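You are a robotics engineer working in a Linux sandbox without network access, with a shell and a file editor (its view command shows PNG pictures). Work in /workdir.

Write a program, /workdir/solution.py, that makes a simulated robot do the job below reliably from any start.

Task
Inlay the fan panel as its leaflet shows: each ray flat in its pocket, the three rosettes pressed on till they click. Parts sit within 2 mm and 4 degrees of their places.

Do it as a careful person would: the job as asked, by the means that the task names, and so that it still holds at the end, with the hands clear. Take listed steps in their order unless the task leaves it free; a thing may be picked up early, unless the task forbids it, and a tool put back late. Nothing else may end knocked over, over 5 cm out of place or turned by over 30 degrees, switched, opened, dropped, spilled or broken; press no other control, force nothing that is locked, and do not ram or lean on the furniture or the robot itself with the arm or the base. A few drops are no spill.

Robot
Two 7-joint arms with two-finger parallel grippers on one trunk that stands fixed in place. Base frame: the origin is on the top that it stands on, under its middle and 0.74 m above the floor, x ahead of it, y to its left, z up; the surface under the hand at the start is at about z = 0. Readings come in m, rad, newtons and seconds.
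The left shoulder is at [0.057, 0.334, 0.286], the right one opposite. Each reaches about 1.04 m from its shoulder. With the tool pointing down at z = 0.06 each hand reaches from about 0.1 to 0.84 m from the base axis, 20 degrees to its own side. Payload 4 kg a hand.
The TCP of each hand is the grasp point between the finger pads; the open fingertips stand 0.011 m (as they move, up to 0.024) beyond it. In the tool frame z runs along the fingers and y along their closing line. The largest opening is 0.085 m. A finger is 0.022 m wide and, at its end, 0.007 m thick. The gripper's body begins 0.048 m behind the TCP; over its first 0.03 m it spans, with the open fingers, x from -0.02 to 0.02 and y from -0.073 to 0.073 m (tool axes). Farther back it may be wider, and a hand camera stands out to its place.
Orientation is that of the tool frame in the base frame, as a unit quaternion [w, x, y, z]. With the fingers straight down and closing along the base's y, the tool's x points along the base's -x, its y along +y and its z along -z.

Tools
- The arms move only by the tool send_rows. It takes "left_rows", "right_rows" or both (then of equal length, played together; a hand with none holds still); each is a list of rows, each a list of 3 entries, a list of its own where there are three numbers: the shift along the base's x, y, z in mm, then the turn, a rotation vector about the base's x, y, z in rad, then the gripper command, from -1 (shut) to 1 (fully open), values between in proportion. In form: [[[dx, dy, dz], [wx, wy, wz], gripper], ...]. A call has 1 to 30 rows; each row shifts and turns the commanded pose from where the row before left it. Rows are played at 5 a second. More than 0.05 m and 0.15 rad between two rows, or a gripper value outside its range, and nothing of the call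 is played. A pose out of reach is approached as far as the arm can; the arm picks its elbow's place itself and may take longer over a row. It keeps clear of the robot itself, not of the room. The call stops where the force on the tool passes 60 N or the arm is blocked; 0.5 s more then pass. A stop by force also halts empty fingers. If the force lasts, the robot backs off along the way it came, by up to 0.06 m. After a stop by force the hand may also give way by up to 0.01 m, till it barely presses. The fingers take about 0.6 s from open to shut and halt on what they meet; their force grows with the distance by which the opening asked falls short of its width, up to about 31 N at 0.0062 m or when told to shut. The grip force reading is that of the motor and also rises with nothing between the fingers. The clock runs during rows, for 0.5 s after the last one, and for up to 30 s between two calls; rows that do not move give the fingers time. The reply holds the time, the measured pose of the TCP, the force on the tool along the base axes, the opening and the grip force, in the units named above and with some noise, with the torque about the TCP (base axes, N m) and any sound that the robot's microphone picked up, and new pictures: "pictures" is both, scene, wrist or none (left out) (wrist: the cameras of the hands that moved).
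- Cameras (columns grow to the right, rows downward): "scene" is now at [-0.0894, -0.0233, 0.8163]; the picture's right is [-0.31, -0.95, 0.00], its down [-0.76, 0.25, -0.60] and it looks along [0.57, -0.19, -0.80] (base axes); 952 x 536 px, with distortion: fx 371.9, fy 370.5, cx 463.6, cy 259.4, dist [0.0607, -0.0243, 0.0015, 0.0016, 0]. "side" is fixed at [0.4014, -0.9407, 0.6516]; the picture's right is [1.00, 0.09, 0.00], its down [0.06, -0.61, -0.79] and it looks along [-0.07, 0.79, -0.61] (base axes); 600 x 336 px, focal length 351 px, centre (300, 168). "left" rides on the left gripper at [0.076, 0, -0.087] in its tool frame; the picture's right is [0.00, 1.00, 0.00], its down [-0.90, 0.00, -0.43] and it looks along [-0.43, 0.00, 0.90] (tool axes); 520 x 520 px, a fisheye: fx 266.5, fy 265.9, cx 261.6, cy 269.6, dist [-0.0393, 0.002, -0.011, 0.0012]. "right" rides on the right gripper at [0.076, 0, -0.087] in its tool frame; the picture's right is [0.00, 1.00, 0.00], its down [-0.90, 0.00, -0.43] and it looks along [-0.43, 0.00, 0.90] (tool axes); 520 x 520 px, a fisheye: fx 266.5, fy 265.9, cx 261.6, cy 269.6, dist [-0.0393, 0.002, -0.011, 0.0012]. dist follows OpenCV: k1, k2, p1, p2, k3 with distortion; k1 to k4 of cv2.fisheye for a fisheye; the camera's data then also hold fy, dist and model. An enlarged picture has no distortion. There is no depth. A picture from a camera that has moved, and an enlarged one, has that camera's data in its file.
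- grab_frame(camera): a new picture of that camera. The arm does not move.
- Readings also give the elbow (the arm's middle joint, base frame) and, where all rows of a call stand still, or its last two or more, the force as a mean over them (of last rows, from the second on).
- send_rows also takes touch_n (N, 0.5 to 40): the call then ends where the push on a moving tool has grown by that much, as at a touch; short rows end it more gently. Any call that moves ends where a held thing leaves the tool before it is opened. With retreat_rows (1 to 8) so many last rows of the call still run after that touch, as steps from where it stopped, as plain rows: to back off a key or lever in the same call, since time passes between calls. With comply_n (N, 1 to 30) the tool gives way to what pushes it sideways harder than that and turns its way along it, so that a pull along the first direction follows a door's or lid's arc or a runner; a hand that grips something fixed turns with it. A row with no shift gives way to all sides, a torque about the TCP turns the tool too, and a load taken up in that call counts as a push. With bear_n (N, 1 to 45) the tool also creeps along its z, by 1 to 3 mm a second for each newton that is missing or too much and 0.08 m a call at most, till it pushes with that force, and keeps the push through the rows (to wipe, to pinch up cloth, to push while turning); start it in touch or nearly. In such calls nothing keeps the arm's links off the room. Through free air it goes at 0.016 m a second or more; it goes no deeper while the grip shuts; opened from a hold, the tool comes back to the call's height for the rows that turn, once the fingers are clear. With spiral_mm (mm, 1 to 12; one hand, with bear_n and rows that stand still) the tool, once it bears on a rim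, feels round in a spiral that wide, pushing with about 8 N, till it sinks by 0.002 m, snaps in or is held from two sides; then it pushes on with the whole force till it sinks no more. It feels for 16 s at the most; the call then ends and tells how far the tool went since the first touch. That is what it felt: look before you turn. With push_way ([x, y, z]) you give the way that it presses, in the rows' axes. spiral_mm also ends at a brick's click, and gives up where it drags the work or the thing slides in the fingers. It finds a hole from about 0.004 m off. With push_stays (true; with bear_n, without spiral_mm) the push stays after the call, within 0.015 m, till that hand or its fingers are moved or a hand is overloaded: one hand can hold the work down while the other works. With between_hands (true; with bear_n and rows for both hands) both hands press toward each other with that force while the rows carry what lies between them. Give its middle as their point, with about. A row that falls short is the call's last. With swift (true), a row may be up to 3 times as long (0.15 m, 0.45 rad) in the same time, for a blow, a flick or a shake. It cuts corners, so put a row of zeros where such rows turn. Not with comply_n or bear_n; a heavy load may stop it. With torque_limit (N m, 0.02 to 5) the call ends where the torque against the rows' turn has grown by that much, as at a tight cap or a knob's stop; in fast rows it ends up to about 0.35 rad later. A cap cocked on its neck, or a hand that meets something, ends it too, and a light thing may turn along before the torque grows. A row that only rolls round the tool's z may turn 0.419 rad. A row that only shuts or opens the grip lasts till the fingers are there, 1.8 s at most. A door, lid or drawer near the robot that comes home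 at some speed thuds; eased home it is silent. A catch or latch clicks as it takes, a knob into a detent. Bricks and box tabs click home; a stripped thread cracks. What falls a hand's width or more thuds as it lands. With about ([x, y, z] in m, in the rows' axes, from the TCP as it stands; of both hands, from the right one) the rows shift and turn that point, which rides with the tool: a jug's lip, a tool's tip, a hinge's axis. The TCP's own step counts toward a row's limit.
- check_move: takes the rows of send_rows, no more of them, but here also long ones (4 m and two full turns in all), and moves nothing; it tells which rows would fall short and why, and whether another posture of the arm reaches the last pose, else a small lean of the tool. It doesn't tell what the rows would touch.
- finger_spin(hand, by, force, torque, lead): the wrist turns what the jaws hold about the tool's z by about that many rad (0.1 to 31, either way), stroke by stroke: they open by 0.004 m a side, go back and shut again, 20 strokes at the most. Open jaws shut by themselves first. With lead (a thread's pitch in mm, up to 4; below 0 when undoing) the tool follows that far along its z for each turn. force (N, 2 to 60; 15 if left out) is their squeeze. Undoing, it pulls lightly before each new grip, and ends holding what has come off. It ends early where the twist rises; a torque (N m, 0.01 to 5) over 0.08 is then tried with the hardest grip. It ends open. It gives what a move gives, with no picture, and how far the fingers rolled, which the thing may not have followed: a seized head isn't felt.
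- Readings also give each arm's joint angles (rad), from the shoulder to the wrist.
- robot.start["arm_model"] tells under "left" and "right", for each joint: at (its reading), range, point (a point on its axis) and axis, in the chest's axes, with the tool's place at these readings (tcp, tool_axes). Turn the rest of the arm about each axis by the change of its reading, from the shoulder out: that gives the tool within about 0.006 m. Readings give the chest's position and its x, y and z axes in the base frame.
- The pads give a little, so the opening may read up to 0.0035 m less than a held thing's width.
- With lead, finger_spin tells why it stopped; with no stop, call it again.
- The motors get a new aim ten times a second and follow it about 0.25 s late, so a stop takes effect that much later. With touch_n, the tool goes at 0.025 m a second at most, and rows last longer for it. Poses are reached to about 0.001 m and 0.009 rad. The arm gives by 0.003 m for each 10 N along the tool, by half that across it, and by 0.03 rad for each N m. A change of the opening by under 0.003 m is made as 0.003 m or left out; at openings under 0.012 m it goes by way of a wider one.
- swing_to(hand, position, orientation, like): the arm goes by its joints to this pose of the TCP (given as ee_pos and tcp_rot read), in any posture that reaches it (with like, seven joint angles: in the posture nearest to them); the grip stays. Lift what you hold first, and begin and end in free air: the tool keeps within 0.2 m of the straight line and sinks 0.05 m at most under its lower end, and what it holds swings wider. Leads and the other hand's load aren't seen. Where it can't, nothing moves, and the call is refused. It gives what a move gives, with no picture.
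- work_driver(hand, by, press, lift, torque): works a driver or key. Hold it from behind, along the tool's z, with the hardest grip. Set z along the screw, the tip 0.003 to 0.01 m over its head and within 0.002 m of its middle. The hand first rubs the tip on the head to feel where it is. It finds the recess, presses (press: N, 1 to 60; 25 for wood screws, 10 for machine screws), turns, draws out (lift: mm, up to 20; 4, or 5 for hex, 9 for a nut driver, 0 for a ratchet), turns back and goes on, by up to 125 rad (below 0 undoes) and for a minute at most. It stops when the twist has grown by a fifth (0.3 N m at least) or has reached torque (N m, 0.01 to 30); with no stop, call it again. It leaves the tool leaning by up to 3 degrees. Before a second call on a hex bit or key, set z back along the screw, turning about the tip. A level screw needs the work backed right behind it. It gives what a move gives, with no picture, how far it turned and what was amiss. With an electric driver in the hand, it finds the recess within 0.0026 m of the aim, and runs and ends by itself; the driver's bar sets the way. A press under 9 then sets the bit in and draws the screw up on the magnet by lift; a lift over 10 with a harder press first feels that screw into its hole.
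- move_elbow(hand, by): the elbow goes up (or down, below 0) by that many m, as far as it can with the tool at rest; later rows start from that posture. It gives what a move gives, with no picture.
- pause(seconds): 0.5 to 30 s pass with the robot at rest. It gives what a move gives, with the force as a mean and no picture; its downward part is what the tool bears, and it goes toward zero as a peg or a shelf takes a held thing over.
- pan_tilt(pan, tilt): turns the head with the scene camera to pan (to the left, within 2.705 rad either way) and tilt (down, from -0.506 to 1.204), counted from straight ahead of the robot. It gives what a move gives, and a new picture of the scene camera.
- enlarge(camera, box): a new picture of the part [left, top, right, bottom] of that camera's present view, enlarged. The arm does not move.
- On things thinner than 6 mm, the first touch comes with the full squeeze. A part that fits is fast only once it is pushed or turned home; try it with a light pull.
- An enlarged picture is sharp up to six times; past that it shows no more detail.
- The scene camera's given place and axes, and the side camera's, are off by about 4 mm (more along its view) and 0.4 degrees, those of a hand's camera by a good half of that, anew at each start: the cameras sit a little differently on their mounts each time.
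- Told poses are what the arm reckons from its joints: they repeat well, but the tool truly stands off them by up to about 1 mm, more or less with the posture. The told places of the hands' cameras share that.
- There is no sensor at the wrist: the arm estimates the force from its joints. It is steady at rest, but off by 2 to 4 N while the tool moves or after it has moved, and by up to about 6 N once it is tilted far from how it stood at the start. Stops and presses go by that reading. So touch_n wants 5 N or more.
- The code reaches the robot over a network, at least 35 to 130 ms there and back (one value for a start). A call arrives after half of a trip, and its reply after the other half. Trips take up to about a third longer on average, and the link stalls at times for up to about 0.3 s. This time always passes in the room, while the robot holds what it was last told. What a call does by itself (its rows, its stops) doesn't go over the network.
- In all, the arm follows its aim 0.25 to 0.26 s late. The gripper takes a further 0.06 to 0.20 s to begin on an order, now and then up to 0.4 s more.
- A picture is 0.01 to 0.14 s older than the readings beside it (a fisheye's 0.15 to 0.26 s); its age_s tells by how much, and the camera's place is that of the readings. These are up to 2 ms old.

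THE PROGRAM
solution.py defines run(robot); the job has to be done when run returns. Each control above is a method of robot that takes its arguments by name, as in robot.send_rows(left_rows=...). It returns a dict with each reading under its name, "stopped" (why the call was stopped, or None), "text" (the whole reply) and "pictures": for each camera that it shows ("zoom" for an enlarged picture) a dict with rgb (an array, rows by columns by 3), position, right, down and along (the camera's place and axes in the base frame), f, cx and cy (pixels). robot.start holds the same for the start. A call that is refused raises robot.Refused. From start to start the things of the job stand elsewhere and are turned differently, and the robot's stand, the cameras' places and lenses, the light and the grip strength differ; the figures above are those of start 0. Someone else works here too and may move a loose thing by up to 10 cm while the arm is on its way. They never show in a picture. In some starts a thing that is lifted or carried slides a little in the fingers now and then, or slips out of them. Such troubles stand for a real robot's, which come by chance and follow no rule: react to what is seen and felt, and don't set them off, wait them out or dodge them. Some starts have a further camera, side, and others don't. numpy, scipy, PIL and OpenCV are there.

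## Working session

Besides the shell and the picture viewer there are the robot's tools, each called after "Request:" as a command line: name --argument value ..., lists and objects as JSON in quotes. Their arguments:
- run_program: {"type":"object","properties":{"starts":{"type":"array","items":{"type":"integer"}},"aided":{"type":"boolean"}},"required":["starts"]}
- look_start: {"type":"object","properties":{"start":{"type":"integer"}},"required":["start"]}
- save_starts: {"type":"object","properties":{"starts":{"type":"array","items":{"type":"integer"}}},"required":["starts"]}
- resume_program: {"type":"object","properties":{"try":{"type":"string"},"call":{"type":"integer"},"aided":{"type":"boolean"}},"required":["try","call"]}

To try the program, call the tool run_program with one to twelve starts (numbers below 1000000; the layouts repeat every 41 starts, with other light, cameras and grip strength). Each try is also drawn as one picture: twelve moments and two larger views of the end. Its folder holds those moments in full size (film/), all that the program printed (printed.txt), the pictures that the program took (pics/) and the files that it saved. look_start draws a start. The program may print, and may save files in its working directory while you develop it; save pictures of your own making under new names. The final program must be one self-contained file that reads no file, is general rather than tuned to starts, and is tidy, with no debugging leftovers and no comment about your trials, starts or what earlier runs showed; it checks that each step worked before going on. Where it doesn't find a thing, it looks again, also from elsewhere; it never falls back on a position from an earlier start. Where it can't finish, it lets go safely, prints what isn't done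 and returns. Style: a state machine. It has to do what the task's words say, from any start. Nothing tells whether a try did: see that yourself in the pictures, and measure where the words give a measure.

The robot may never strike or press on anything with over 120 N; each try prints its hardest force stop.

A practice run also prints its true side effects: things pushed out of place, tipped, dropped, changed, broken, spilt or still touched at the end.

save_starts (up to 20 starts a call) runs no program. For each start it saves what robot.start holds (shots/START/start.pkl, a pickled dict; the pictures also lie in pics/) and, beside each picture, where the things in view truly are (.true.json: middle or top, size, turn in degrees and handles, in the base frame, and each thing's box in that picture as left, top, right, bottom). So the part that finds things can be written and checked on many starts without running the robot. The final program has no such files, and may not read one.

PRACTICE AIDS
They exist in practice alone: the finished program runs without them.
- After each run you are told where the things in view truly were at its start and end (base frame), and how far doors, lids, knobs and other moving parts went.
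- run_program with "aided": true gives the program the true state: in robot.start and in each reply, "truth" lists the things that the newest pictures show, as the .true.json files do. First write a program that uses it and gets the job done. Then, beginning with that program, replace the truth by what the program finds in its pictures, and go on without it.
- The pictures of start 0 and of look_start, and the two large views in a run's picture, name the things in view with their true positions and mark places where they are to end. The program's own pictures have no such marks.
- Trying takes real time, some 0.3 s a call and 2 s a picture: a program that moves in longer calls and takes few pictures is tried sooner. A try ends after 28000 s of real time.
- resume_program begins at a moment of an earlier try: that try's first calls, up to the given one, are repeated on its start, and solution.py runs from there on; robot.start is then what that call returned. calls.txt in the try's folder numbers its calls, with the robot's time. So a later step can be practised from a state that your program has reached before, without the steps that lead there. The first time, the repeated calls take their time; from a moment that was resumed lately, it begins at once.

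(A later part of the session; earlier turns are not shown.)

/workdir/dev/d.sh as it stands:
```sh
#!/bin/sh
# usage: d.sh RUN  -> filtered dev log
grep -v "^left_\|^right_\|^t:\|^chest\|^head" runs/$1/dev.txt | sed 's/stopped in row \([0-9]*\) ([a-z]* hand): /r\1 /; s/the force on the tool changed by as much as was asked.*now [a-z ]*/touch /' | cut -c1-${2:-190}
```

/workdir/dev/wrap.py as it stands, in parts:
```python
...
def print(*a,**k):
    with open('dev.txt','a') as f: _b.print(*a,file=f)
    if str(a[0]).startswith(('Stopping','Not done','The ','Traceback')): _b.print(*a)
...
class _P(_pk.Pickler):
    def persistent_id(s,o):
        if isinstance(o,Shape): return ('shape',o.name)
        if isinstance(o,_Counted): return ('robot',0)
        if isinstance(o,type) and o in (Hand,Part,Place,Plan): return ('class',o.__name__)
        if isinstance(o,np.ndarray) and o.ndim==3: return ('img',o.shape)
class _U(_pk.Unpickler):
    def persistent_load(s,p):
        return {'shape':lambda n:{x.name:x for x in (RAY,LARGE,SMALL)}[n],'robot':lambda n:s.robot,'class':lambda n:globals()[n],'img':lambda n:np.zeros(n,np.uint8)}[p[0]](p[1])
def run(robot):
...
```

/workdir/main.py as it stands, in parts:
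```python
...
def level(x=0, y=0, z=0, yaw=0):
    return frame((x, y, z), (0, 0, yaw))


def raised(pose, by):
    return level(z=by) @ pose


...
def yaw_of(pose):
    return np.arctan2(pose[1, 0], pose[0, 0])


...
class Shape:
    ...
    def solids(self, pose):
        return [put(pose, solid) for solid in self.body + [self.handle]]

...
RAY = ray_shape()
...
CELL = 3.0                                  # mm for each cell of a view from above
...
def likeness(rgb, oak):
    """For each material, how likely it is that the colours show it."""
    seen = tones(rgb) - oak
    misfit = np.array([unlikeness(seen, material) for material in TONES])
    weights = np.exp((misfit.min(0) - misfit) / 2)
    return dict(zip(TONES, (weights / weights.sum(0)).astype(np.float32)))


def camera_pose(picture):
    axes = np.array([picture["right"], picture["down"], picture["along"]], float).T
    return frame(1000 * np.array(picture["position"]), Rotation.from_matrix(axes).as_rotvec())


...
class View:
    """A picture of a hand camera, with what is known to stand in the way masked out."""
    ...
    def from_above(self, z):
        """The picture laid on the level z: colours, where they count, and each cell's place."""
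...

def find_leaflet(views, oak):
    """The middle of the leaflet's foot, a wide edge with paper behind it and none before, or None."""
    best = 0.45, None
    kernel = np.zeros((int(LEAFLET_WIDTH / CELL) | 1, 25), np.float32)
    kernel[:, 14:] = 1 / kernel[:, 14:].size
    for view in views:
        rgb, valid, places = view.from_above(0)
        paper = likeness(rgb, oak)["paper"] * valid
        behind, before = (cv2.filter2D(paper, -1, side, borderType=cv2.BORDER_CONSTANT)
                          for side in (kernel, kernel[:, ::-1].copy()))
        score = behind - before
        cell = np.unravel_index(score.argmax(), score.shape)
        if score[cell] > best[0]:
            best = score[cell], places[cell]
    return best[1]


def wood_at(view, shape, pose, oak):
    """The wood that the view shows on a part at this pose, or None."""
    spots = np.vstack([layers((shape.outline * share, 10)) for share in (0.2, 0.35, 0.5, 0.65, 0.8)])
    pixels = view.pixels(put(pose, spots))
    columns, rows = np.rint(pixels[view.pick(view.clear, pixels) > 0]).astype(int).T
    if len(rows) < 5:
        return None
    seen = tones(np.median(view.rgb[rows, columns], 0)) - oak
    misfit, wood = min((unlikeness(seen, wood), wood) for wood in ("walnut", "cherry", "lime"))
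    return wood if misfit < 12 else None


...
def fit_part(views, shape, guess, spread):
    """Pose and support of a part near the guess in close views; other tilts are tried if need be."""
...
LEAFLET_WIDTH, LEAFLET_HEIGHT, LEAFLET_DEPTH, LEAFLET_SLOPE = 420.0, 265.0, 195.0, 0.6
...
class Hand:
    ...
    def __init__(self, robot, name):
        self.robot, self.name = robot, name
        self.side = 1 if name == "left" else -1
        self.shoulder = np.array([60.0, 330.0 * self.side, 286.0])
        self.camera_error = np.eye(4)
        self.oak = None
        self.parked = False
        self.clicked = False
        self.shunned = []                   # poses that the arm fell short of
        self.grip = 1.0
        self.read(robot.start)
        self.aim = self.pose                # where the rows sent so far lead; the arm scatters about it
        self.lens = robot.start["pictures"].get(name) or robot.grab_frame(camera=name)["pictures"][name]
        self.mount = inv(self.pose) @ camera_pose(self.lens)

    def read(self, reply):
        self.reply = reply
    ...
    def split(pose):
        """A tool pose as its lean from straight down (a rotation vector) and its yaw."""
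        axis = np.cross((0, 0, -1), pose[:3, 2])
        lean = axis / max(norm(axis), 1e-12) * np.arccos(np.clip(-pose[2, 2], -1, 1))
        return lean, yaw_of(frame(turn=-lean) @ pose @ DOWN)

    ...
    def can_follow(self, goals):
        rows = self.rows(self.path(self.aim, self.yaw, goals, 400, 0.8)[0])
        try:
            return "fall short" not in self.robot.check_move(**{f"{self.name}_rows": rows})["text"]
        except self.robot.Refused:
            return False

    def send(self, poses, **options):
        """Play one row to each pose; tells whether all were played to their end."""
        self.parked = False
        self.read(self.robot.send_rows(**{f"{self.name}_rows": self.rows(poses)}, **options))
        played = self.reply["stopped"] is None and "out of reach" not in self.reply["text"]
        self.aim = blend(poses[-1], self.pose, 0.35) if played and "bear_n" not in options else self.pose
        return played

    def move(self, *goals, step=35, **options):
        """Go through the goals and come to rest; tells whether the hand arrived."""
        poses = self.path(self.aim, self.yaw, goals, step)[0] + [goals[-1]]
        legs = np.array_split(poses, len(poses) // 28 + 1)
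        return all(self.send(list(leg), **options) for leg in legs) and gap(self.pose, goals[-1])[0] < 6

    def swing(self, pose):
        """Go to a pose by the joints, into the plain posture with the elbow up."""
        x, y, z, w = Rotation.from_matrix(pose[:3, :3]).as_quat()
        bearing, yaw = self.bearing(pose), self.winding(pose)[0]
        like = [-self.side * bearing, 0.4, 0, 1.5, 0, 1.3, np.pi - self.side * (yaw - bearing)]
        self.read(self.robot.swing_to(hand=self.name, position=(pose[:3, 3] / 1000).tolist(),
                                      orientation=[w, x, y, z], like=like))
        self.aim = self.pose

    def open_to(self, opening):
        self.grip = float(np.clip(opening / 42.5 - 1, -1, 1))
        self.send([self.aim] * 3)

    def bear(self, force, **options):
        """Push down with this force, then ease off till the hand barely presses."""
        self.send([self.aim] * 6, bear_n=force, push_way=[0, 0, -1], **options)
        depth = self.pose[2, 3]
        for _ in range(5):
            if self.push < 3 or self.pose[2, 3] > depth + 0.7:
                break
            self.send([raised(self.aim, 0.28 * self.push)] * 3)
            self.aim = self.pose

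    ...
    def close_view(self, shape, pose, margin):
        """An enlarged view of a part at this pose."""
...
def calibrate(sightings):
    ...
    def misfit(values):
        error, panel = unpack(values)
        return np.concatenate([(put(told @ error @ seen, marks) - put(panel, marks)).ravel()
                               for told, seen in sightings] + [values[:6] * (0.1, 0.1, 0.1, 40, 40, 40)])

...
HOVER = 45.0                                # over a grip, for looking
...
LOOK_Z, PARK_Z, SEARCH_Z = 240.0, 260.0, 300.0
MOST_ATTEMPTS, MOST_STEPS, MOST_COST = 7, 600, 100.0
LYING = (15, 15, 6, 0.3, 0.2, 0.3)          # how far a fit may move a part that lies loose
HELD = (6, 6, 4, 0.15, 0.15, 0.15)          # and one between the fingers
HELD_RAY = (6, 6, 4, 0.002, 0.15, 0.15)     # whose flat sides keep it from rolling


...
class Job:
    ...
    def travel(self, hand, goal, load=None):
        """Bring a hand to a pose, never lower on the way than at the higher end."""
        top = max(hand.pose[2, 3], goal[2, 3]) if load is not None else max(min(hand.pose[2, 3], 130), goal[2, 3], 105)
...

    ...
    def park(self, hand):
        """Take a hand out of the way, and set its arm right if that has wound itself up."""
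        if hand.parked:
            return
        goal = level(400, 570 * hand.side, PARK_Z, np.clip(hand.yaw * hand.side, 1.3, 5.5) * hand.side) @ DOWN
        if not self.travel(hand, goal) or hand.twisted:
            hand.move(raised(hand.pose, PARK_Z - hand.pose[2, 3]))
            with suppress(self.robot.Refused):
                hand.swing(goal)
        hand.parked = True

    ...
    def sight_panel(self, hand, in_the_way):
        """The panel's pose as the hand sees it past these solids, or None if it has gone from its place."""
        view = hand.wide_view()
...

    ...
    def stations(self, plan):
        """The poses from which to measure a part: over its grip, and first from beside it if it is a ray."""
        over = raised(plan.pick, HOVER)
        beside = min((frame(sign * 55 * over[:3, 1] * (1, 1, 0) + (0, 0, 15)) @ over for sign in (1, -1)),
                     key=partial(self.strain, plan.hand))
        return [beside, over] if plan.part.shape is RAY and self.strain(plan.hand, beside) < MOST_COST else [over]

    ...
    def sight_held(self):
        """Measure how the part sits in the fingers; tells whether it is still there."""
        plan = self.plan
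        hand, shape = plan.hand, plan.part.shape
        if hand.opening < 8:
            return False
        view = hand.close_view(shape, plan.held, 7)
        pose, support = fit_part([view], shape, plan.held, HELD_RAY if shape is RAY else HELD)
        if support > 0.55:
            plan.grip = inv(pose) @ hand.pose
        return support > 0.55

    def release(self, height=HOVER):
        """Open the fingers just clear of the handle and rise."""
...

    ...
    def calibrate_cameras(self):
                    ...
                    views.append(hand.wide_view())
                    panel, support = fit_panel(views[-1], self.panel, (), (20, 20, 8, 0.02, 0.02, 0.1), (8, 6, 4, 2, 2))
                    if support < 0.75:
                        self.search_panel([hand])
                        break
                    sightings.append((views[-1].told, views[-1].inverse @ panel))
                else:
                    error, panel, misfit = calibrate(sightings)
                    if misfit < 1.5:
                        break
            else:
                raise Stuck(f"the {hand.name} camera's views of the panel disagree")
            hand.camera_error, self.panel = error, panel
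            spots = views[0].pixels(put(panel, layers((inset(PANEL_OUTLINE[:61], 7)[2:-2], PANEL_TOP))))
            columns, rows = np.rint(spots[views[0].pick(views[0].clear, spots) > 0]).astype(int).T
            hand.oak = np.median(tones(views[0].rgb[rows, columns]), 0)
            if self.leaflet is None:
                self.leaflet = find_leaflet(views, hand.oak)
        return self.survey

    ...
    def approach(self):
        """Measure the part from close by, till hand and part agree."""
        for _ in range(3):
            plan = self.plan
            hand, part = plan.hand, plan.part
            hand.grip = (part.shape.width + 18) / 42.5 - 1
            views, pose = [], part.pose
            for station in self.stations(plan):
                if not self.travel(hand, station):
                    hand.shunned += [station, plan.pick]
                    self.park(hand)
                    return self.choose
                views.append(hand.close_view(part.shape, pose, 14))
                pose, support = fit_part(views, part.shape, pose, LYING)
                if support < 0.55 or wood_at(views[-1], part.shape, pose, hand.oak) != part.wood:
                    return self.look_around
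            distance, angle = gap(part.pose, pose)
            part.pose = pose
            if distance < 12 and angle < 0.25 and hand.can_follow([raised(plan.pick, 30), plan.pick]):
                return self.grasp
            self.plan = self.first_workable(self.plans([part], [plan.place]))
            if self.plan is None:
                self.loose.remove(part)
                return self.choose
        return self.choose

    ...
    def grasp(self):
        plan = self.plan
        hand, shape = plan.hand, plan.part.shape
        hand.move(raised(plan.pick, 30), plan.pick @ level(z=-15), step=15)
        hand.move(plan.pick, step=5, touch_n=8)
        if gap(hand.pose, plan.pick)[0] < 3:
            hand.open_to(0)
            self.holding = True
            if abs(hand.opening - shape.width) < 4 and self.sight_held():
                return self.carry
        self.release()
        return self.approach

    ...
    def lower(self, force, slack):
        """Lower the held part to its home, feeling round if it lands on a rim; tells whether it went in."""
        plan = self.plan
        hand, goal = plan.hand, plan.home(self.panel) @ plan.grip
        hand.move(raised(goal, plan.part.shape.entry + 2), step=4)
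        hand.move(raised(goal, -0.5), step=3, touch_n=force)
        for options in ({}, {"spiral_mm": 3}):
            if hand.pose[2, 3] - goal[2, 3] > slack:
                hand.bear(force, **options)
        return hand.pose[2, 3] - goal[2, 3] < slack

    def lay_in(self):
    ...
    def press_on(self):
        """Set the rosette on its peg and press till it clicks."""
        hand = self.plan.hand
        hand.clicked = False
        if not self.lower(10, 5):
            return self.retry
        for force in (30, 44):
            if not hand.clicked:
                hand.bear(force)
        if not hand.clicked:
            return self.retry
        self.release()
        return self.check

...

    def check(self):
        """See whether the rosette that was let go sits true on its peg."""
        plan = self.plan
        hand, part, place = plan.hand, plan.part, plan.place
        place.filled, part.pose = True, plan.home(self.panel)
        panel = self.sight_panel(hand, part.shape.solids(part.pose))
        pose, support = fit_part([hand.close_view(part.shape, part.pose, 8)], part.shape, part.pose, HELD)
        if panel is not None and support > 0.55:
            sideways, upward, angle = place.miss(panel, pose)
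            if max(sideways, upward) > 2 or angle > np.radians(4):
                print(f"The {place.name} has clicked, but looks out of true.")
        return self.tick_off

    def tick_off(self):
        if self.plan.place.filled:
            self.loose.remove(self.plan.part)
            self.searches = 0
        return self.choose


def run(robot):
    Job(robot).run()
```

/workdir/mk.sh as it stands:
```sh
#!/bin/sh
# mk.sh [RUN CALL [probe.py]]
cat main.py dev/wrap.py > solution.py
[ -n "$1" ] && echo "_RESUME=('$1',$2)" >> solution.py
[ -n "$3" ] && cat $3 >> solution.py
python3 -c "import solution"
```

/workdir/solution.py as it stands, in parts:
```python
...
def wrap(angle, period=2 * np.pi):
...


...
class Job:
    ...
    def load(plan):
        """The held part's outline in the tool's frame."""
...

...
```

```bash
cd /workdir && python3 - <<'E'
s=open('main.py').read()
def rep(a,b,n=1):
    global s
    assert s.count(a)==n,(s.count(a),a)
    s=s.replace(a,b)
rep("values[:6] * (0.1, 0.1, 0.1, 40, 40, 40)","values[:6] * (0.6, 0.6, 0.3, 350, 350, 350)")
rep("if misfit < 1.5:","if misfit < 2.5:")
i=s.index("def find_leaflet"); j=s.index("def wood_at")
s=s[:i]+'''def find_leaflet(views, oak):
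    """The middle of the leaflet's foot, a wide edge with paper behind it and none before, or None."""
    kernel = np.zeros((int(LEAFLET_WIDTH / CELL) | 1, 25), np.float32)
    kernel[:, 14:] = 1 / kernel[:, 14:].size
    for view in views:
        rgb, valid, places = view.from_above(0)
        paper = likeness(rgb, oak)["paper"] * valid
        behind, before = (cv2.filter2D(paper, -1, side, borderType=cv2.BORDER_CONSTANT)
                          for side in (kernel, kernel[:, ::-1].copy()))
        score = behind - before
        cell = np.unravel_index((score - places[..., 0] / 1000).argmax(), score.shape)
        if score[cell] > 0.42:
            return places[cell]
    return None


'''+s[j:]
rep("""        self.mount = inv(self.pose) @ camera_pose(self.lens)
""","""        self.mount = inv(self.pose) @ camera_pose(self.lens)
        self.first_view = View(self.lens, self)
""")
rep("find_leaflet(views, hand.oak)","find_leaflet([hand.first_view] + views, hand.oak)")
rep('''"""Go to a pose by the joints, into the plain posture with the elbow up."""''','''"""Go to a pose by the joints, into the plain posture with the elbow up and a little outward."""''')
rep("like = [-self.side * bearing, 0.4, 0, 1.5,","like = [-self.side * bearing - 0.4, 0.4, -0.5, 1.5,")
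rep('''        """Take a hand out of the way, and set its arm right if that has wound itself up."""''','''        """Take a hand out of the way, and set its arm right."""''')
rep("""        if not self.travel(hand, goal) or hand.twisted:
            hand.move(raised(hand.pose, PARK_Z - hand.pose[2, 3]))
            with suppress(self.robot.Refused):
                hand.swing(goal)
""","""        if not self.travel(hand, goal):
            hand.move(raised(hand.pose, PARK_Z - hand.pose[2, 3]))
        with suppress(self.robot.Refused):
            hand.swing(goal)
""")
rep("MOST_ATTEMPTS, MOST_STEPS, MOST_COST = 7, 600, 100.0","MOST_ATTEMPTS, MOST_STEPS, MOST_COST = 12, 900, 100.0")
rep("""HELD = (6, 6, 4, 0.15, 0.15, 0.15)          # and one between the fingers
HELD_RAY = (6, 6, 4, 0.002, 0.15, 0.15)     # whose flat sides keep it from rolling
""","""HELD = (6, 6, 4, 0.15, 0.15, 0.15)          # a rosette between the fingers
HELD_RAY = (6, 6, 4, 0.002, 0.004, 0.15)    # a ray, whose flat sides keep it from rolling
SLIPPED_RAY = (6, 6, 4, 0.002, 0.15, 0.15)  # and one that has pitched in the fingers
""")
rep("""        pose, support = fit_part([view], shape, plan.held, HELD_RAY if shape is RAY else HELD)
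""","""        pose, support = fit_part([view], shape, plan.held, HELD_RAY if shape is RAY else HELD)
        if shape is RAY and support < 0.8:
            slipped = fit_part([view], shape, plan.held, SLIPPED_RAY)
            if slipped[1] > support + 0.1:
                pose, support = slipped
""")
rep("""        over = raised(plan.pick, HOVER)
        beside""","""        over = plan.pick @ level(z=-HOVER)
        beside""")
rep("""                views.append(hand.close_view(part.shape, pose, 14))
                pose, support = fit_part(views, part.shape, pose, LYING)
                if support < 0.55 or wood_at(views[-1], part.shape, pose, hand.oak) != part.wood:
                    return self.look_around
""","""                view = hand.close_view(part.shape, pose, 14)
                found, support = fit_part(views + [view], part.shape, pose, LYING)
                if support > 0.55:
                    views, pose = views + [view], found
            if view not in views or wood_at(view, part.shape, pose, hand.oak) != part.wood:
                return self.look_around
""")
rep("hand.can_follow([raised(plan.pick, 30), plan.pick])","hand.can_follow([plan.pick @ level(z=-30), plan.pick])")
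rep("hand.move(raised(plan.pick, 30), plan.pick @ level(z=-15), step=15)","hand.move(plan.pick @ level(z=-30), plan.pick @ level(z=-15), step=15)")
rep('''        """Push down with this force, then ease off till the hand barely presses."""
        self.send([self.aim] * 6, bear_n=force, push_way=[0, 0, -1], **options)
''','''        """Push down with this force, and keep pushing."""
        self.send([self.aim] * 5, bear_n=force, push_way=[0, 0, -1], **options)

    def ease(self):
        """Take back the push till the hand barely presses."""
''')
rep("""                hand.bear(force, **options)
""","""                hand.bear(force, **options)
        hand.ease()
""")
rep("""        for force in (30, 44):
            if not hand.clicked:
                hand.bear(force)
""","""        for force in (14, 18, 22, 26, 30, 36, 44):
            if not hand.clicked:
                hand.bear(force)
        hand.ease()
""")
i=s.index("    def check(self)"); j=s.index("    def tick_off")
s=s[:i]+'''    def check(self):
        """See whether the rosette that was let go sits true on its peg."""
        plan = self.plan
        hand, part, place = plan.hand, plan.part, plan.place
        place.filled, part.pose = True, plan.home(self.panel)
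        panel = self.sight_panel(hand, part.shape.solids(part.pose))
        pose, support = fit_part([hand.close_view(part.shape, part.pose, 8)], part.shape, part.pose, HELD)
        if panel is not None and support > 0.55:
            self.panel, part.pose = panel, pose
            if abs(yaw_of(inv(plan.home(panel)) @ pose)) > np.radians(1.5) and place.attempts < MOST_ATTEMPTS:
                return self.true_up
        return self.tick_off

    def true_up(self):
        """Take the rosette by its boss again and turn it on its peg."""
        plan = self.plan
        hand, home = plan.hand, plan.home(self.panel)
        plan.place.attempts += 3
        turned = home @ level(yaw=yaw_of(inv(home) @ plan.part.pose)) @ plan.grip
        hand.move(raised(turned, 16), turned, step=8)
        hand.open_to(0)
        hand.move(home @ plan.grip)
        self.release()
        return self.check

'''+s[j:]
open('main.py','w').write(s)
E
./mk.sh; cat > dev/sum.py <<'E'
import sys,re,glob
for r in sorted(sum((glob.glob(f'/workdir/runs/{a}*') for a in sys.argv[1:]),[])):
    t=open(r+'/dev.txt').read()
    c=lambda k:len(re.findall(k,t))
    print(r.split('/')[-1],{k:c(r'\] '+k) for k in('survey','look_around','retry','lost','refind_panel','true_up','approach') if c(r'\] '+k)},'spiral',c("'spiral_mm'"),'reach',c('out of reach'),'drop',c('left the tool'),
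      'snap',re.findall(r"'bear_n': (\d+).*snap",t), re.findall(r'^(?:Stopping|Not done|Traceback).*',t,re.M))
E
```

```text
(no output)
```

Request:
run_program --starts '[1,20,34,38]' --aided true

```text
start 1: the program ran to its end; ended at 0 s after 0 calls; force stops 0; side effects: none; picture: runs/025_start1/film.png
truly, at the start (base frame, m): fan panel middle [0.29, -0.149, 0.021], turned -84.0 degrees; walnut ray middle [0.305, 0.14, 0.021], turned -90.0 degrees; lime ray middle [0.195, -0.433, 0.021], turned 90.0 degrees; cherry ray middle [0.185, 0.14, 0.021], turned -90.0 degrees; lime ray middle [0.365, 0.14, 0.021], turned 90.0 degrees; walnut ray middle [0.48, -0.519, 0.015], turned 91.0 degrees; lime ray middle [0.394, -0.482, 0.021], turned 85.0 degrees; cherry ray middle [0.265, -0.433, 0.021], turned -90.0 degrees; lime ray middle [0.245, 0.14, 0.021], turned 90.0 degrees; walnut ray middle [0.425, 0.14, 0.021], turned -90.0 degrees; large rosette middle [0.27, -0.609, 0.02], turned -94.0 degrees; small rosette middle [0.223, 0.25, 0.02], turned 134.0 degrees; small rosette middle [0.295, 0.26, 0.02], turned -90.0 degrees; fan panel leaflet middle [0.574, -0.156, 0.133], turned -90.0 degrees; ray board middle [0.305, 0.185, 0.005], turned -90.0 degrees; rosette board middle [0.305, -0.485, 0.005], turned -90.0 degrees
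truly, at the end (base frame, m): fan panel middle [0.29, -0.149, 0.021], turned -84.0 degrees; walnut ray middle [0.305, 0.14, 0.021], turned -90.0 degrees; lime ray middle [0.195, -0.433, 0.021], turned 90.0 degrees; cherry ray middle [0.185, 0.14, 0.021], turned -90.0 degrees; lime ray middle [0.365, 0.14, 0.021], turned 90.0 degrees; walnut ray middle [0.48, -0.519, 0.015], turned 91.0 degrees; lime ray middle [0.394, -0.482, 0.021], turned 85.0 degrees; cherry ray middle [0.265, -0.433, 0.021], turned -90.0 degrees; lime ray middle [0.245, 0.14, 0.021], turned 90.0 degrees; walnut ray middle [0.425, 0.14, 0.021], turned -90.0 degrees; large rosette middle [0.27, -0.609, 0.02], turned -94.0 degrees; small rosette middle [0.223, 0.25, 0.02], turned 134.0 degrees; small rosette middle [0.295, 0.26, 0.02], turned -90.0 degrees; fan panel leaflet middle [0.574, -0.156, 0.133], turned -90.0 degrees; ray board middle [0.305, 0.185, 0.005], turned -90.0 degrees; rosette board middle [0.305, -0.485, 0.005], turned -90.0 degrees
Traceback (most recent call last):
  File "solution.py", line 1386, in run
    else: job.run()
          ~~~~~~~^^
  File "solution.py", line 812, in run
    state = state()
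  File "solution.py", line 1352, in g
    buf=_io.BytesIO(); _P(buf).dump({k:v for k,v in s.__dict__.items() if not callable(v)}); _SNAP[_CALLS[0]]=(name,buf.getvalue())
                       ~~~~~~~~~~~~^^^^^^^^^^^^^^^^^^^^^^^^^^^^^^^^^^^^^^^^^^^^^^^^^^^^^^^^
_pickle.PicklingError: Can't pickle <class '<run_path>.View'>: import of module '<run_path>' failed

start 20: the program ran to its end; ended at 0 s after 0 calls; force stops 0; side effects: none; picture: runs/025_start20/film.png
truly, at the start (base frame, m): fan panel middle [0.251, -0.002, 0.021], turned 96.0 degrees; walnut ray middle [0.305, 0.29, 0.021], turned -90.0 degrees; lime ray middle [0.195, -0.283, 0.021], turned 90.0 degrees; cherry ray middle [0.185, 0.29, 0.021], turned -90.0 degrees; lime ray middle [0.365, 0.29, 0.021], turned 90.0 degrees; walnut ray middle [0.556, -0.283, 0.012], turned 75.0 degrees; lime ray middle [0.334, -0.383, 0.021], turned -83.0 degrees; cherry ray middle [0.265, -0.283, 0.021], turned -90.0 degrees; lime ray middle [0.245, 0.29, 0.021], turned 90.0 degrees; walnut ray middle [0.425, 0.29, 0.021], turned -90.0 degrees; large rosette middle [0.191, -0.42, 0.02], turned -78.0 degrees; small rosette middle [0.205, 0.41, 0.02], turned -90.0 degrees; small rosette middle [0.316, 0.41, 0.02], turned 34.0 degrees; fan panel leaflet middle [0.582, 0.019, 0.133], turned -90.0 degrees; ray board middle [0.305, 0.335, 0.005], turned -90.0 degrees; duster middle [0.507, 0.542, 0.018], its own corners [[0.566, 0.599, 0.003], [0.609, 0.522, 0.007], [0.37, 0.49, 0.001], [0.538, 0.615, 0.009]], 31% lying open
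truly, at the end (base frame, m): fan panel middle [0.251, -0.002, 0.021], turned 96.0 degrees; walnut ray middle [0.305, 0.29, 0.021], turned -90.0 degrees; lime ray middle [0.195, -0.283, 0.021], turned 90.0 degrees; cherry ray middle [0.185, 0.29, 0.021], turned -90.0 degrees; lime ray middle [0.365, 0.29, 0.021], turned 90.0 degrees; walnut ray middle [0.556, -0.283, 0.012], turned 75.0 degrees; lime ray middle [0.334, -0.383, 0.021], turned -83.0 degrees; cherry ray middle [0.265, -0.283, 0.021], turned -90.0 degrees; lime ray middle [0.245, 0.29, 0.021], turned 90.0 degrees; walnut ray middle [0.425, 0.29, 0.021], turned -90.0 degrees; large rosette middle [0.191, -0.42, 0.02], turned -78.0 degrees; small rosette middle [0.205, 0.41, 0.02], turned -90.0 degrees; small rosette middle [0.316, 0.41, 0.02], turned 34.0 degrees; fan panel leaflet middle [0.582, 0.019, 0.133], turned -90.0 degrees; ray board middle [0.305, 0.335, 0.005], turned -90.0 degrees; duster middle [0.507, 0.542, 0.018], its own corners [[0.566, 0.599, 0.003], [0.609, 0.522, 0.007], [0.37, 0.49, 0.001], [0.538, 0.615, 0.009]], 31% lying open
Traceback (most recent call last):
  File "solution.py", line 1386, in run
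    else: job.run()
          ~~~~~~~^^
  File "solution.py", line 812, in run
    state = state()
  File "solution.py", line 1352, in g
    buf=_io.BytesIO(); _P(buf).dump({k:v for k,v in s.__dict__.items() if not callable(v)}); _SNAP[_CALLS[0]]=(name,buf.getvalue())
                       ~~~~~~~~~~~~^^^^^^^^^^^^^^^^^^^^^^^^^^^^^^^^^^^^^^^^^^^^^^^^^^^^^^^^
_pickle.PicklingError: Can't pickle <class '<run_path>.View'>: import of module '<run_path>' failed

start 34: the program ran to its end; ended at 0 s after 0 calls; force stops 0; side effects: none; picture: runs/025_start34/film.png
truly, at the start (base frame, m): fan panel middle [0.271, -0.043, 0.021], turned -90.0 degrees; walnut ray middle [0.305, 0.24, 0.021], turned -90.0 degrees; lime ray middle [0.195, -0.333, 0.021], turned 90.0 degrees; cherry ray middle [0.185, 0.24, 0.021], turned -90.0 degrees; lime ray middle [0.365, 0.24, 0.021], turned 90.0 degrees; walnut ray middle [0.359, -0.46, 0.021], turned -155.0 degrees; lime ray middle [0.447, -0.356, 0.021], turned 15.0 degrees; cherry ray middle [0.294, -0.334, 0.021], turned -171.0 degrees; lime ray middle [0.245, 0.24, 0.021], turned 90.0 degrees; walnut ray middle [0.425, 0.24, 0.021], turned -90.0 degrees; large rosette middle [0.193, -0.503, 0.02], turned -14.0 degrees; small rosette middle [0.213, 0.342, 0.02], turned 169.0 degrees; small rosette middle [0.316, 0.356, 0.02], turned -152.0 degrees; fan panel leaflet middle [0.577, -0.035, 0.133], turned -91.0 degrees; ray board middle [0.305, 0.285, 0.005], turned -90.0 degrees; duster middle [0.507, 0.492, 0.018], its own corners [[0.566, 0.549, 0.003], [0.609, 0.472, 0.007], [0.37, 0.44, 0.001], [0.538, 0.565, 0.009]], 31% lying open
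truly, at the end (base frame, m): fan panel middle [0.271, -0.043, 0.021], turned -90.0 degrees; walnut ray middle [0.305, 0.24, 0.021], turned -90.0 degrees; lime ray middle [0.195, -0.333, 0.021], turned 90.0 degrees; cherry ray middle [0.185, 0.24, 0.021], turned -90.0 degrees; lime ray middle [0.365, 0.24, 0.021], turned 90.0 degrees; walnut ray middle [0.359, -0.46, 0.021], turned -155.0 degrees; lime ray middle [0.447, -0.356, 0.021], turned 15.0 degrees; cherry ray middle [0.294, -0.334, 0.021], turned -171.0 degrees; lime ray middle [0.245, 0.24, 0.021], turned 90.0 degrees; walnut ray middle [0.425, 0.24, 0.021], turned -90.0 degrees; large rosette middle [0.193, -0.503, 0.02], turned -14.0 degrees; small rosette middle [0.213, 0.342, 0.02], turned 169.0 degrees; small rosette middle [0.316, 0.356, 0.02], turned -152.0 degrees; fan panel leaflet middle [0.577, -0.035, 0.133], turned -91.0 degrees; ray board middle [0.305, 0.285, 0.005], turned -90.0 degrees; duster middle [0.507, 0.492, 0.018], its own corners [[0.566, 0.549, 0.003], [0.609, 0.472, 0.007], [0.37, 0.44, 0.001], [0.538, 0.565, 0.009]], 31% lying open
Traceback (most recent call last):
  File "solution.py", line 1386, in run
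    else: job.run()
          ~~~~~~~^^
  File "solution.py", line 812, in run
    state = state()
  File "solution.py", line 1352, in g
    buf=_io.BytesIO(); _P(buf).dump({k:v for k,v in s.__dict__.items() if not callable(v)}); _SNAP[_CALLS[0]]=(name,buf.getvalue())
                       ~~~~~~~~~~~~^^^^^^^^^^^^^^^^^^^^^^^^^^^^^^^^^^^^^^^^^^^^^^^^^^^^^^^^
_pickle.PicklingError: Can't pickle <class '<run_path>.View'>: import of module '<run_path>' failed

start 38: the program ran to its end; ended at 0 s after 0 calls; force stops 0; side effects: none; picture: runs/025_start38/film.png
truly, at the start (base frame, m): fan panel middle [0.255, 0.058, 0.021], turned -88.0 degrees; walnut ray middle [0.305, 0.34, 0.021], turned -90.0 degrees; lime ray middle [0.195, -0.233, 0.021], turned 90.0 degrees; cherry ray middle [0.185, 0.34, 0.021], turned -90.0 degrees; lime ray middle [0.365, 0.34, 0.021], turned 90.0 degrees; walnut ray middle [0.335, -0.233, 0.021], turned 90.0 degrees; lime ray middle [0.466, -0.31, 0.02], turned 61.0 degrees; cherry ray middle [0.265, -0.233, 0.021], turned -90.0 degrees; lime ray middle [0.245, 0.34, 0.021], turned 90.0 degrees; walnut ray middle [0.425, 0.34, 0.021], turned -90.0 degrees; large rosette middle [0.223, -0.372, 0.02], turned 70.0 degrees; small rosette middle [0.205, 0.46, 0.02], turned -90.0 degrees; small rosette middle [0.295, 0.445, 0.02], turned -10.0 degrees; fan panel leaflet middle [0.573, 0.119, 0.133], turned -90.0 degrees; ray board middle [0.305, 0.385, 0.005], turned -90.0 degrees; duster middle [0.507, 0.592, 0.018], its own corners [[0.566, 0.649, 0.003], [0.609, 0.572, 0.007], [0.37, 0.54, 0.001], [0.538, 0.665, 0.009]], 31% lying open
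truly, at the end (base frame, m): fan panel middle [0.255, 0.058, 0.021], turned -88.0 degrees; walnut ray middle [0.305, 0.34, 0.021], turned -90.0 degrees; lime ray middle [0.195, -0.233, 0.021], turned 90.0 degrees; cherry ray middle [0.185, 0.34, 0.021], turned -90.0 degrees; lime ray middle [0.365, 0.34, 0.021], turned 90.0 degrees; walnut ray middle [0.335, -0.233, 0.021], turned 90.0 degrees; lime ray middle [0.466, -0.31, 0.02], turned 61.0 degrees; cherry ray middle [0.265, -0.233, 0.021], turned -90.0 degrees; lime ray middle [0.245, 0.34, 0.021], turned 90.0 degrees; walnut ray middle [0.425, 0.34, 0.021], turned -90.0 degrees; large rosette middle [0.223, -0.372, 0.02], turned 70.0 degrees; small rosette middle [0.205, 0.46, 0.02], turned -90.0 degrees; small rosette middle [0.295, 0.445, 0.02], turned -10.0 degrees; fan panel leaflet middle [0.573, 0.119, 0.133], turned -90.0 degrees; ray board middle [0.305, 0.385, 0.005], turned -90.0 degrees; duster middle [0.507, 0.592, 0.018], its own corners [[0.566, 0.649, 0.003], [0.609, 0.572, 0.007], [0.37, 0.54, 0.001], [0.538, 0.665, 0.009]], 31% lying open
Traceback (most recent call last):
  File "solution.py", line 1386, in run
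    else: job.run()
          ~~~~~~~^^
  File "solution.py", line 812, in run
    state = state()
  File "solution.py", line 1352, in g
    buf=_io.BytesIO(); _P(buf).dump({k:v for k,v in s.__dict__.items() if not callable(v)}); _SNAP[_CALLS[0]]=(name,buf.getvalue())
                       ~~~~~~~~~~~~^^^^^^^^^^^^^^^^^^^^^^^^^^^^^^^^^^^^^^^^^^^^^^^^^^^^^^^^
_pickle.PicklingError: Can't pickle <class '<run_path>.View'>: import of module '<run_path>' failed
```

```bash
cd /workdir && python3 dev/sum.py 025
```

```text
025_start1 {} spiral 0 reach 0 drop 0 snap [] ['Traceback (most recent call last):']
025_start20 {} spiral 0 reach 0 drop 0 snap [] ['Traceback (most recent call last):']
025_start34 {} spiral 0 reach 0 drop 0 snap [] ['Traceback (most recent call last):']
025_start38 {} spiral 0 reach 0 drop 0 snap [] ['Traceback (most recent call last):']
```

```bash
cd /workdir && python3 - <<'E'
w=open('dev/wrap.py').read()
w=w.replace("        if isinstance(o,_Counted)","        if isinstance(o,View): return ('view',0)\n        if isinstance(o,_Counted)").replace("'robot':lambda n:s.robot,","'robot':lambda n:s.robot,'view':lambda n:None,")
open('dev/wrap.py','w').write(w)
E
./mk.sh; mkdir -p tmp/t && cd tmp/t && python3 - <<'E'
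import runpy,pickle
g=runpy.run_path('/workdir/solution.py')
class R:
    start=pickle.load(open('/workdir/shots/0/start.pkl','rb'))
    class Refused(Exception): pass
    def grab_frame(s,camera): return s.start
g['run'](R())
E
```

```text
Traceback (most recent call last):
  File "/workdir/solution.py", line 1387, in run
    else: job.run()
          ~~~~~~~^^
  File "/workdir/solution.py", line 812, in run
    state = state()
  File "/workdir/solution.py", line 1354, in g
    return f(s,*a,**k)
  File "/workdir/solution.py", line 1015, in calibrate_cameras
    self.make_way_for(hand)
    ~~~~~~~~~~~~~~~~~^^^^^^
  File "/workdir/solution.py", line 862, in make_way_for
    self.park(other)
    ~~~~~~~~~^^^^^^^
  File "/workdir/solution.py", line 853, in park
    if not self.travel(hand, goal):
           ~~~~~~~~~~~^^^^^^^^^^^^
  File "/workdir/solution.py", line 826, in travel
    return hand.move(*self.way(hand, hand.pose, hand.yaw, goal, min(top, 130), load))
           ~~~~~~~~~^^^^^^^^^^^^^^^^^^^^^^^^^^^^^^^^^^^^^^^^^^^^^^^^^^^^^^^^^^^^^^^^^
  File "/workdir/solution.py", line 1319, in _move
    ok=_mv(s,*goals,**k)
  File "/workdir/solution.py", line 689, in move
    return all(self.send(list(leg), **options) for leg in legs) and gap(self.pose, goals[-1])[0] < 6
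           ~~~^^^^^^^^^^^^^^^^^^^^^^^^^^^^^^^^^^^^^^^^^^^^^^^^^
  File "/workdir/solution.py", line 689, in <genexpr>
    return all(self.send(list(leg), **options) for leg in legs) and gap(self.pose, goals[-1])[0] < 6
               ~~~~~~~~~^^^^^^^^^^^^^^^^^^^^^^
  File "/workdir/solution.py", line 1342, in _snd
    ok=_send(s,rows,**k); r=s.reply
  File "/workdir/solution.py", line 680, in send
    self.read(self.robot.send_rows(**{f"{self.name}_rows": self.rows(poses)}, **options))
              ^^^^^^^^^^^^^^^^^^^^
  File "/workdir/solution.py", line 1365, in __getattr__
    f=getattr(s._r,name)
AttributeError: 'R' object has no attribute 'send_rows'
```

Request:
run_program --starts '[1,20,34,38]' --aided true

```text
start 1: the program ran to its end; ended at 438 s after 340 calls; force stops 0; side effects: none; picture: runs/026_start1/film.png
truly, at the start (base frame, m): fan panel middle [0.29, -0.149, 0.021], turned -84.0 degrees; walnut ray middle [0.305, 0.14, 0.021], turned -90.0 degrees; lime ray middle [0.195, -0.433, 0.021], turned 90.0 degrees; cherry ray middle [0.185, 0.14, 0.021], turned -90.0 degrees; lime ray middle [0.365, 0.14, 0.021], turned 90.0 degrees; walnut ray middle [0.48, -0.519, 0.015], turned 91.0 degrees; lime ray middle [0.394, -0.482, 0.021], turned 85.0 degrees; cherry ray middle [0.265, -0.433, 0.021], turned -90.0 degrees; lime ray middle [0.245, 0.14, 0.021], turned 90.0 degrees; walnut ray middle [0.425, 0.14, 0.021], turned -90.0 degrees; large rosette middle [0.27, -0.609, 0.02], turned -94.0 degrees; small rosette middle [0.223, 0.25, 0.02], turned 134.0 degrees; small rosette middle [0.295, 0.26, 0.02], turned -90.0 degrees; fan panel leaflet middle [0.574, -0.156, 0.133], turned -90.0 degrees; ray board middle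 [0.305, 0.185, 0.005], turned -90.0 degrees; rosette board middle [0.305, -0.485, 0.005], turned -90.0 degrees
truly, at the end (base frame, m): fan panel middle [0.29, -0.149, 0.021], turned -84.0 degrees; walnut ray middle [0.329, -0.145, 0.032], turned 6.0 degrees; lime ray middle [0.288, -0.236, 0.032], turned -54.0 degrees; cherry ray middle [0.299, -0.084, 0.032], turned 46.0 degrees; lime ray middle [0.271, -0.064, 0.032], turned 66.0 degrees; walnut ray middle [0.237, -0.056, 0.032], turned 86.0 degrees; lime ray middle [0.326, -0.18, 0.032], turned -14.0 degrees; cherry ray middle [0.312, -0.212, 0.032], turned -34.0 degrees; lime ray middle [0.319, -0.112, 0.032], turned 26.0 degrees; walnut ray middle [0.257, -0.251, 0.032], turned -74.0 degrees; large rosette middle [0.229, -0.155, 0.043], turned -84.0 degrees; small rosette middle [0.218, -0.315, 0.039], turned -174.0 degrees; small rosette middle [0.187, 0.0, 0.039], turned -84.0 degrees; rosette board middle [0.305, -0.485, 0.005], turned -90.0 degrees; orange t-shirt middle [0.241, 0.427, 0.043], its own corners (two of the hem, then the upper outer ends) [[0.25, 0.333, 0.004], [0.224, 0.437, 0.002], [0.369, 0.347, 0.011], [0.175, 0.362, 0.001]], the middle of its top edge [0.274, 0.537, 0.004], 12% lying open; duster middle [0.507, 0.392, 0.018], its own corners [[0.566, 0.449, 0.003], [0.609, 0.372, 0.007], [0.37, 0.34, 0.001], [0.538, 0.465, 0.009]], 31% lying open
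truly, parts that move: door lever turns from 0 (shut) to 40 (open) degrees: -0 at the start, -0 to -0 on the way, -0 at the end
The fan panel is inlaid.

start 20: the program ran to its end; ended at 502 s after 358 calls; force stops 0; side effects: none; picture: runs/026_start20/film.png
truly, at the start (base frame, m): fan panel middle [0.251, -0.002, 0.021], turned 96.0 degrees; walnut ray middle [0.305, 0.29, 0.021], turned -90.0 degrees; lime ray middle [0.195, -0.283, 0.021], turned 90.0 degrees; cherry ray middle [0.185, 0.29, 0.021], turned -90.0 degrees; lime ray middle [0.365, 0.29, 0.021], turned 90.0 degrees; walnut ray middle [0.556, -0.283, 0.012], turned 75.0 degrees; lime ray middle [0.334, -0.383, 0.021], turned -83.0 degrees; cherry ray middle [0.265, -0.283, 0.021], turned -90.0 degrees; lime ray middle [0.245, 0.29, 0.021], turned 90.0 degrees; walnut ray middle [0.425, 0.29, 0.021], turned -90.0 degrees; large rosette middle [0.191, -0.42, 0.02], turned -78.0 degrees; small rosette middle [0.205, 0.41, 0.02], turned -90.0 degrees; small rosette middle [0.316, 0.41, 0.02], turned 34.0 degrees; fan panel leaflet middle [0.582, 0.019, 0.133], turned -90.0 degrees; ray board middle [0.305, 0.335, 0.005], turned -90.0 degrees; duster middle [0.507, 0.542, 0.018], its own corners [[0.566, 0.599, 0.003], [0.609, 0.522, 0.007], [0.37, 0.49, 0.001], [0.538, 0.615, 0.009]], 31% lying open
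truly, at the end (base frame, m): fan panel middle [0.251, -0.002, 0.021], turned 96.0 degrees; walnut ray middle [0.306, -0.095, 0.032], turned -94.0 degrees; lime ray middle [0.223, -0.04, 0.032], turned -154.0 degrees; cherry ray middle [0.229, 0.06, 0.032], turned 146.0 degrees; lime ray middle [0.253, 0.085, 0.032], turned 126.0 degrees; walnut ray middle [0.285, 0.1, 0.032], turned 106.0 degrees; lime ray middle [0.271, -0.087, 0.032], turned -114.0 degrees; cherry ray middle [0.243, -0.068, 0.032], turned -134.0 degrees; lime ray middle [0.215, 0.029, 0.032], turned 166.0 degrees; walnut ray middle [0.213, -0.006, 0.032], turned -174.0 degrees; large rosette middle [0.312, 0.005, 0.043], turned -84.0 degrees; small rosette middle [0.356, -0.15, 0.039], turned -84.0 degrees; small rosette middle [0.322, 0.165, 0.039], turned 50.0 degrees; duster middle [0.507, 0.542, 0.018], its own corners [[0.566, 0.599, 0.003], [0.609, 0.522, 0.007], [0.37, 0.49, 0.001], [0.538, 0.615, 0.009]], 31% lying open; orange t-shirt middle [0.241, 0.577, 0.043], its own corners (two of the hem, then the upper outer ends) [[0.25, 0.483, 0.004], [0.224, 0.587, 0.002], [0.369, 0.497, 0.011], [0.175, 0.512, 0.001]], the middle of its top edge [0.274, 0.687, 0.004], 12% lying open; rosette board middle [0.305, -0.335, 0.005], turned -90.0 degrees
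The fan panel is inlaid.

start 34: the program ran to its end; ended at 487 s after 383 calls; force stops 0; side effects: none; picture: runs/026_start34/film.png
truly, at the start (base frame, m): fan panel middle [0.271, -0.043, 0.021], turned -90.0 degrees; walnut ray middle [0.305, 0.24, 0.021], turned -90.0 degrees; lime ray middle [0.195, -0.333, 0.021], turned 90.0 degrees; cherry ray middle [0.185, 0.24, 0.021], turned -90.0 degrees; lime ray middle [0.365, 0.24, 0.021], turned 90.0 degrees; walnut ray middle [0.359, -0.46, 0.021], turned -155.0 degrees; lime ray middle [0.447, -0.356, 0.021], turned 15.0 degrees; cherry ray middle [0.294, -0.334, 0.021], turned -171.0 degrees; lime ray middle [0.245, 0.24, 0.021], turned 90.0 degrees; walnut ray middle [0.425, 0.24, 0.021], turned -90.0 degrees; large rosette middle [0.193, -0.503, 0.02], turned -14.0 degrees; small rosette middle [0.213, 0.342, 0.02], turned 169.0 degrees; small rosette middle [0.316, 0.356, 0.02], turned -152.0 degrees; fan panel leaflet middle [0.577, -0.035, 0.133], turned -91.0 degrees; ray board middle [0.305, 0.285, 0.005], turned -90.0 degrees; duster middle [0.507, 0.492, 0.018], its own corners [[0.566, 0.549, 0.003], [0.609, 0.472, 0.007], [0.37, 0.44, 0.001], [0.538, 0.565, 0.009]], 31% lying open
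truly, at the end (base frame, m): fan panel middle [0.268, -0.052, 0.021], turned -91.0 degrees; walnut ray middle [0.307, -0.052, 0.032], turned -1.0 degrees; lime ray middle [0.302, -0.018, 0.032], turned 19.0 degrees; cherry ray middle [0.282, -0.116, 0.032], turned -41.0 degrees; lime ray middle [0.259, 0.035, 0.032], turned 59.0 degrees; walnut ray middle [0.223, -0.148, 0.032], turned -81.0 degrees; lime ray middle [0.3, -0.086, 0.032], turned -21.0 degrees; cherry ray middle [0.285, 0.013, 0.032], turned 39.0 degrees; lime ray middle [0.255, -0.137, 0.032], turned -61.0 degrees; walnut ray middle [0.226, 0.048, 0.032], turned 79.0 degrees; large rosette middle [0.207, -0.05, 0.043], turned -1.0 degrees; small rosette middle [0.177, -0.208, 0.039], turned 179.0 degrees; small rosette middle [0.183, 0.108, 0.039], turned -137.0 degrees; orange t-shirt middle [0.241, 0.527, 0.043], its own corners (two of the hem, then the upper outer ends) [[0.25, 0.433, 0.004], [0.224, 0.537, 0.002], [0.369, 0.447, 0.011], [0.175, 0.462, 0.001]], the middle of its top edge [0.274, 0.637, 0.004], 12% lying open; duster middle [0.507, 0.492, 0.018], its own corners [[0.566, 0.549, 0.003], [0.609, 0.472, 0.007], [0.37, 0.44, 0.001], [0.538, 0.565, 0.009]], 31% lying open; rosette board middle [0.305, -0.385, 0.005], turned -90.0 degrees
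The fan panel is inlaid.

start 38: the program ran to its end; ended at 492 s after 357 calls; force stops 0; side effects: none; picture: runs/026_start38/film.png
truly, at the start (base frame, m): fan panel middle [0.255, 0.058, 0.021], turned -88.0 degrees; walnut ray middle [0.305, 0.34, 0.021], turned -90.0 degrees; lime ray middle [0.195, -0.233, 0.021], turned 90.0 degrees; cherry ray middle [0.185, 0.34, 0.021], turned -90.0 degrees; lime ray middle [0.365, 0.34, 0.021], turned 90.0 degrees; walnut ray middle [0.335, -0.233, 0.021], turned 90.0 degrees; lime ray middle [0.466, -0.31, 0.02], turned 61.0 degrees; cherry ray middle [0.265, -0.233, 0.021], turned -90.0 degrees; lime ray middle [0.245, 0.34, 0.021], turned 90.0 degrees; walnut ray middle [0.425, 0.34, 0.021], turned -90.0 degrees; large rosette middle [0.223, -0.372, 0.02], turned 70.0 degrees; small rosette middle [0.205, 0.46, 0.02], turned -90.0 degrees; small rosette middle [0.295, 0.445, 0.02], turned -10.0 degrees; fan panel leaflet middle [0.573, 0.119, 0.133], turned -90.0 degrees; ray board middle [0.305, 0.385, 0.005], turned -90.0 degrees; duster middle [0.507, 0.592, 0.018], its own corners [[0.566, 0.649, 0.003], [0.609, 0.572, 0.007], [0.37, 0.54, 0.001], [0.538, 0.665, 0.009]], 31% lying open
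truly, at the end (base frame, m): fan panel middle [0.255, 0.058, 0.021], turned -88.0 degrees; walnut ray middle [0.293, 0.06, 0.032], turned 2.0 degrees; lime ray middle [0.286, 0.094, 0.032], turned 22.0 degrees; cherry ray middle [0.272, -0.005, 0.032], turned -38.0 degrees; lime ray middle [0.24, 0.145, 0.032], turned 62.0 degrees; walnut ray middle [0.207, 0.155, 0.032], turned 82.0 degrees; lime ray middle [0.289, 0.026, 0.032], turned -18.0 degrees; cherry ray middle [0.267, 0.123, 0.032], turned 42.0 degrees; lime ray middle [0.246, -0.028, 0.032], turned -58.0 degrees; walnut ray middle [0.215, -0.041, 0.032], turned -78.0 degrees; large rosette middle [0.193, 0.056, 0.043], turned 63.0 degrees; small rosette middle [0.161, 0.213, 0.039], turned -178.0 degrees; small rosette middle [0.172, -0.103, 0.039], turned 3.0 degrees; duster middle [0.507, 0.592, 0.018], its own corners [[0.566, 0.649, 0.003], [0.609, 0.572, 0.007], [0.37, 0.54, 0.001], [0.538, 0.665, 0.009]], 31% lying open; orange t-shirt middle [0.241, 0.627, 0.043], its own corners (two of the hem, then the upper outer ends) [[0.25, 0.533, 0.004], [0.224, 0.637, 0.002], [0.369, 0.547, 0.011], [0.175, 0.562, 0.001]], the middle of its top edge [0.274, 0.737, 0.004], 12% lying open; ray board middle [0.305, 0.385, 0.005], turned -90.0 degrees
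The fan panel is inlaid.
```

```bash
cd /workdir && python3 dev/sum.py 026
```

```text
026_start1 {'survey': 1, 'retry': 1, 'approach': 12} spiral 0 reach 0 drop 0 snap ['22', '22', '18'] []
026_start20 {'survey': 1, 'retry': 2, 'approach': 12} spiral 2 reach 0 drop 0 snap ['22', '14', '22'] []
026_start34 {'survey': 1, 'look_around': 1, 'retry': 4, 'lost': 1, 'true_up': 1, 'approach': 13} spiral 2 reach 0 drop 1 snap ['22', '22', '22'] []
026_start38 {'survey': 1, 'true_up': 2, 'approach': 12} spiral 0 reach 0 drop 0 snap ['26', '22', '18'] []
```

```bash
cd /workdir && dev/d.sh 026_start34 165 | grep -v "tone\|move True" > tmp/l.txt; grep -n "panel sup" tmp/l.txt | awk '{print $1,$6,$7,$11}' | tr '\n' ' '; echo; grep -n "retry\|lost\|spiral\|true_up\|look_around" tmp/l.txt | cut -c1-60
```

```text
4: [212.9, -45.6, -89.6] 5: [209.5, -47.8, -89.5] 6: [205.0, -45.4, -89.5] 8: [212.8, -41.5, -89.6] 9: [208.3, -40.4, -89.8] 10: [207.7, -44.2, -89.7] 47: [209.5, -44.0, -89.6] 50: [209.3, -44.0, -89.6] 71: [210.1, -43.9, -89.5] 74: [210.0, -44.3, -89.5] 95: [210.2, -43.3, -89.5] 98: [210.1, -43.2, -89.5] 119: [209.2, -43.8, -89.5] 122: [209.3, -43.7, -89.6] 134: [206.2, -50.5, -90.9] 140: [206.1, -50.3, -90.9] 145: [206.3, -50.4, -90.9] 151: [205.8, -50.6, -90.9] 154: [206.0, -50.4, -91.0] 175: [207.7, -49.8, -90.8] 178: [207.5, -49.9, -90.8] 203: [207.6, -49.6, -90.8] 206: [207.3, -49.9, -90.8] 227: [205.8, -52.1, -90.9] 230: [205.7, -51.7, -90.9] 251: [205.1, -51.1, -90.9] 254: [205.2, -51.2, -91.0] 275: [208.0, -50.3, -90.9] 278: [207.5, -50.1, -90.8] 297: [204.8, -53.8, -91.3] 303: [205.7, -51.1, -91.0] 306: [205.3, -50.7, -91.0] 313: [205.5, -51.4, -91.0] 329: [207.3, -50.2, -90.9] 332: [206.8, -49.8, -90.9] 339: [207.1, -50.2, -90.9] 344: [207.5, -50.1, -91.0] 360: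 [207.3, -49.6, -90.9] 363: [207.9, -49.3, -91.0] 370: [207.6, -49.5, -91.0] 
30:[72 c40] lost 
31:[72 c40] look_around 
127:    send r {'bear_n': 10, 'push_way': [0, 0, -1], 'spira
129:[195 c138] retry 
135:[197 c142] retry 
146:[201 c149] retry 
183:    send l {'bear_n': 10, 'push_way': [0, 0, -1], 'spira
298:[387 c301] retry 
342:[439 c347] true_up 
```

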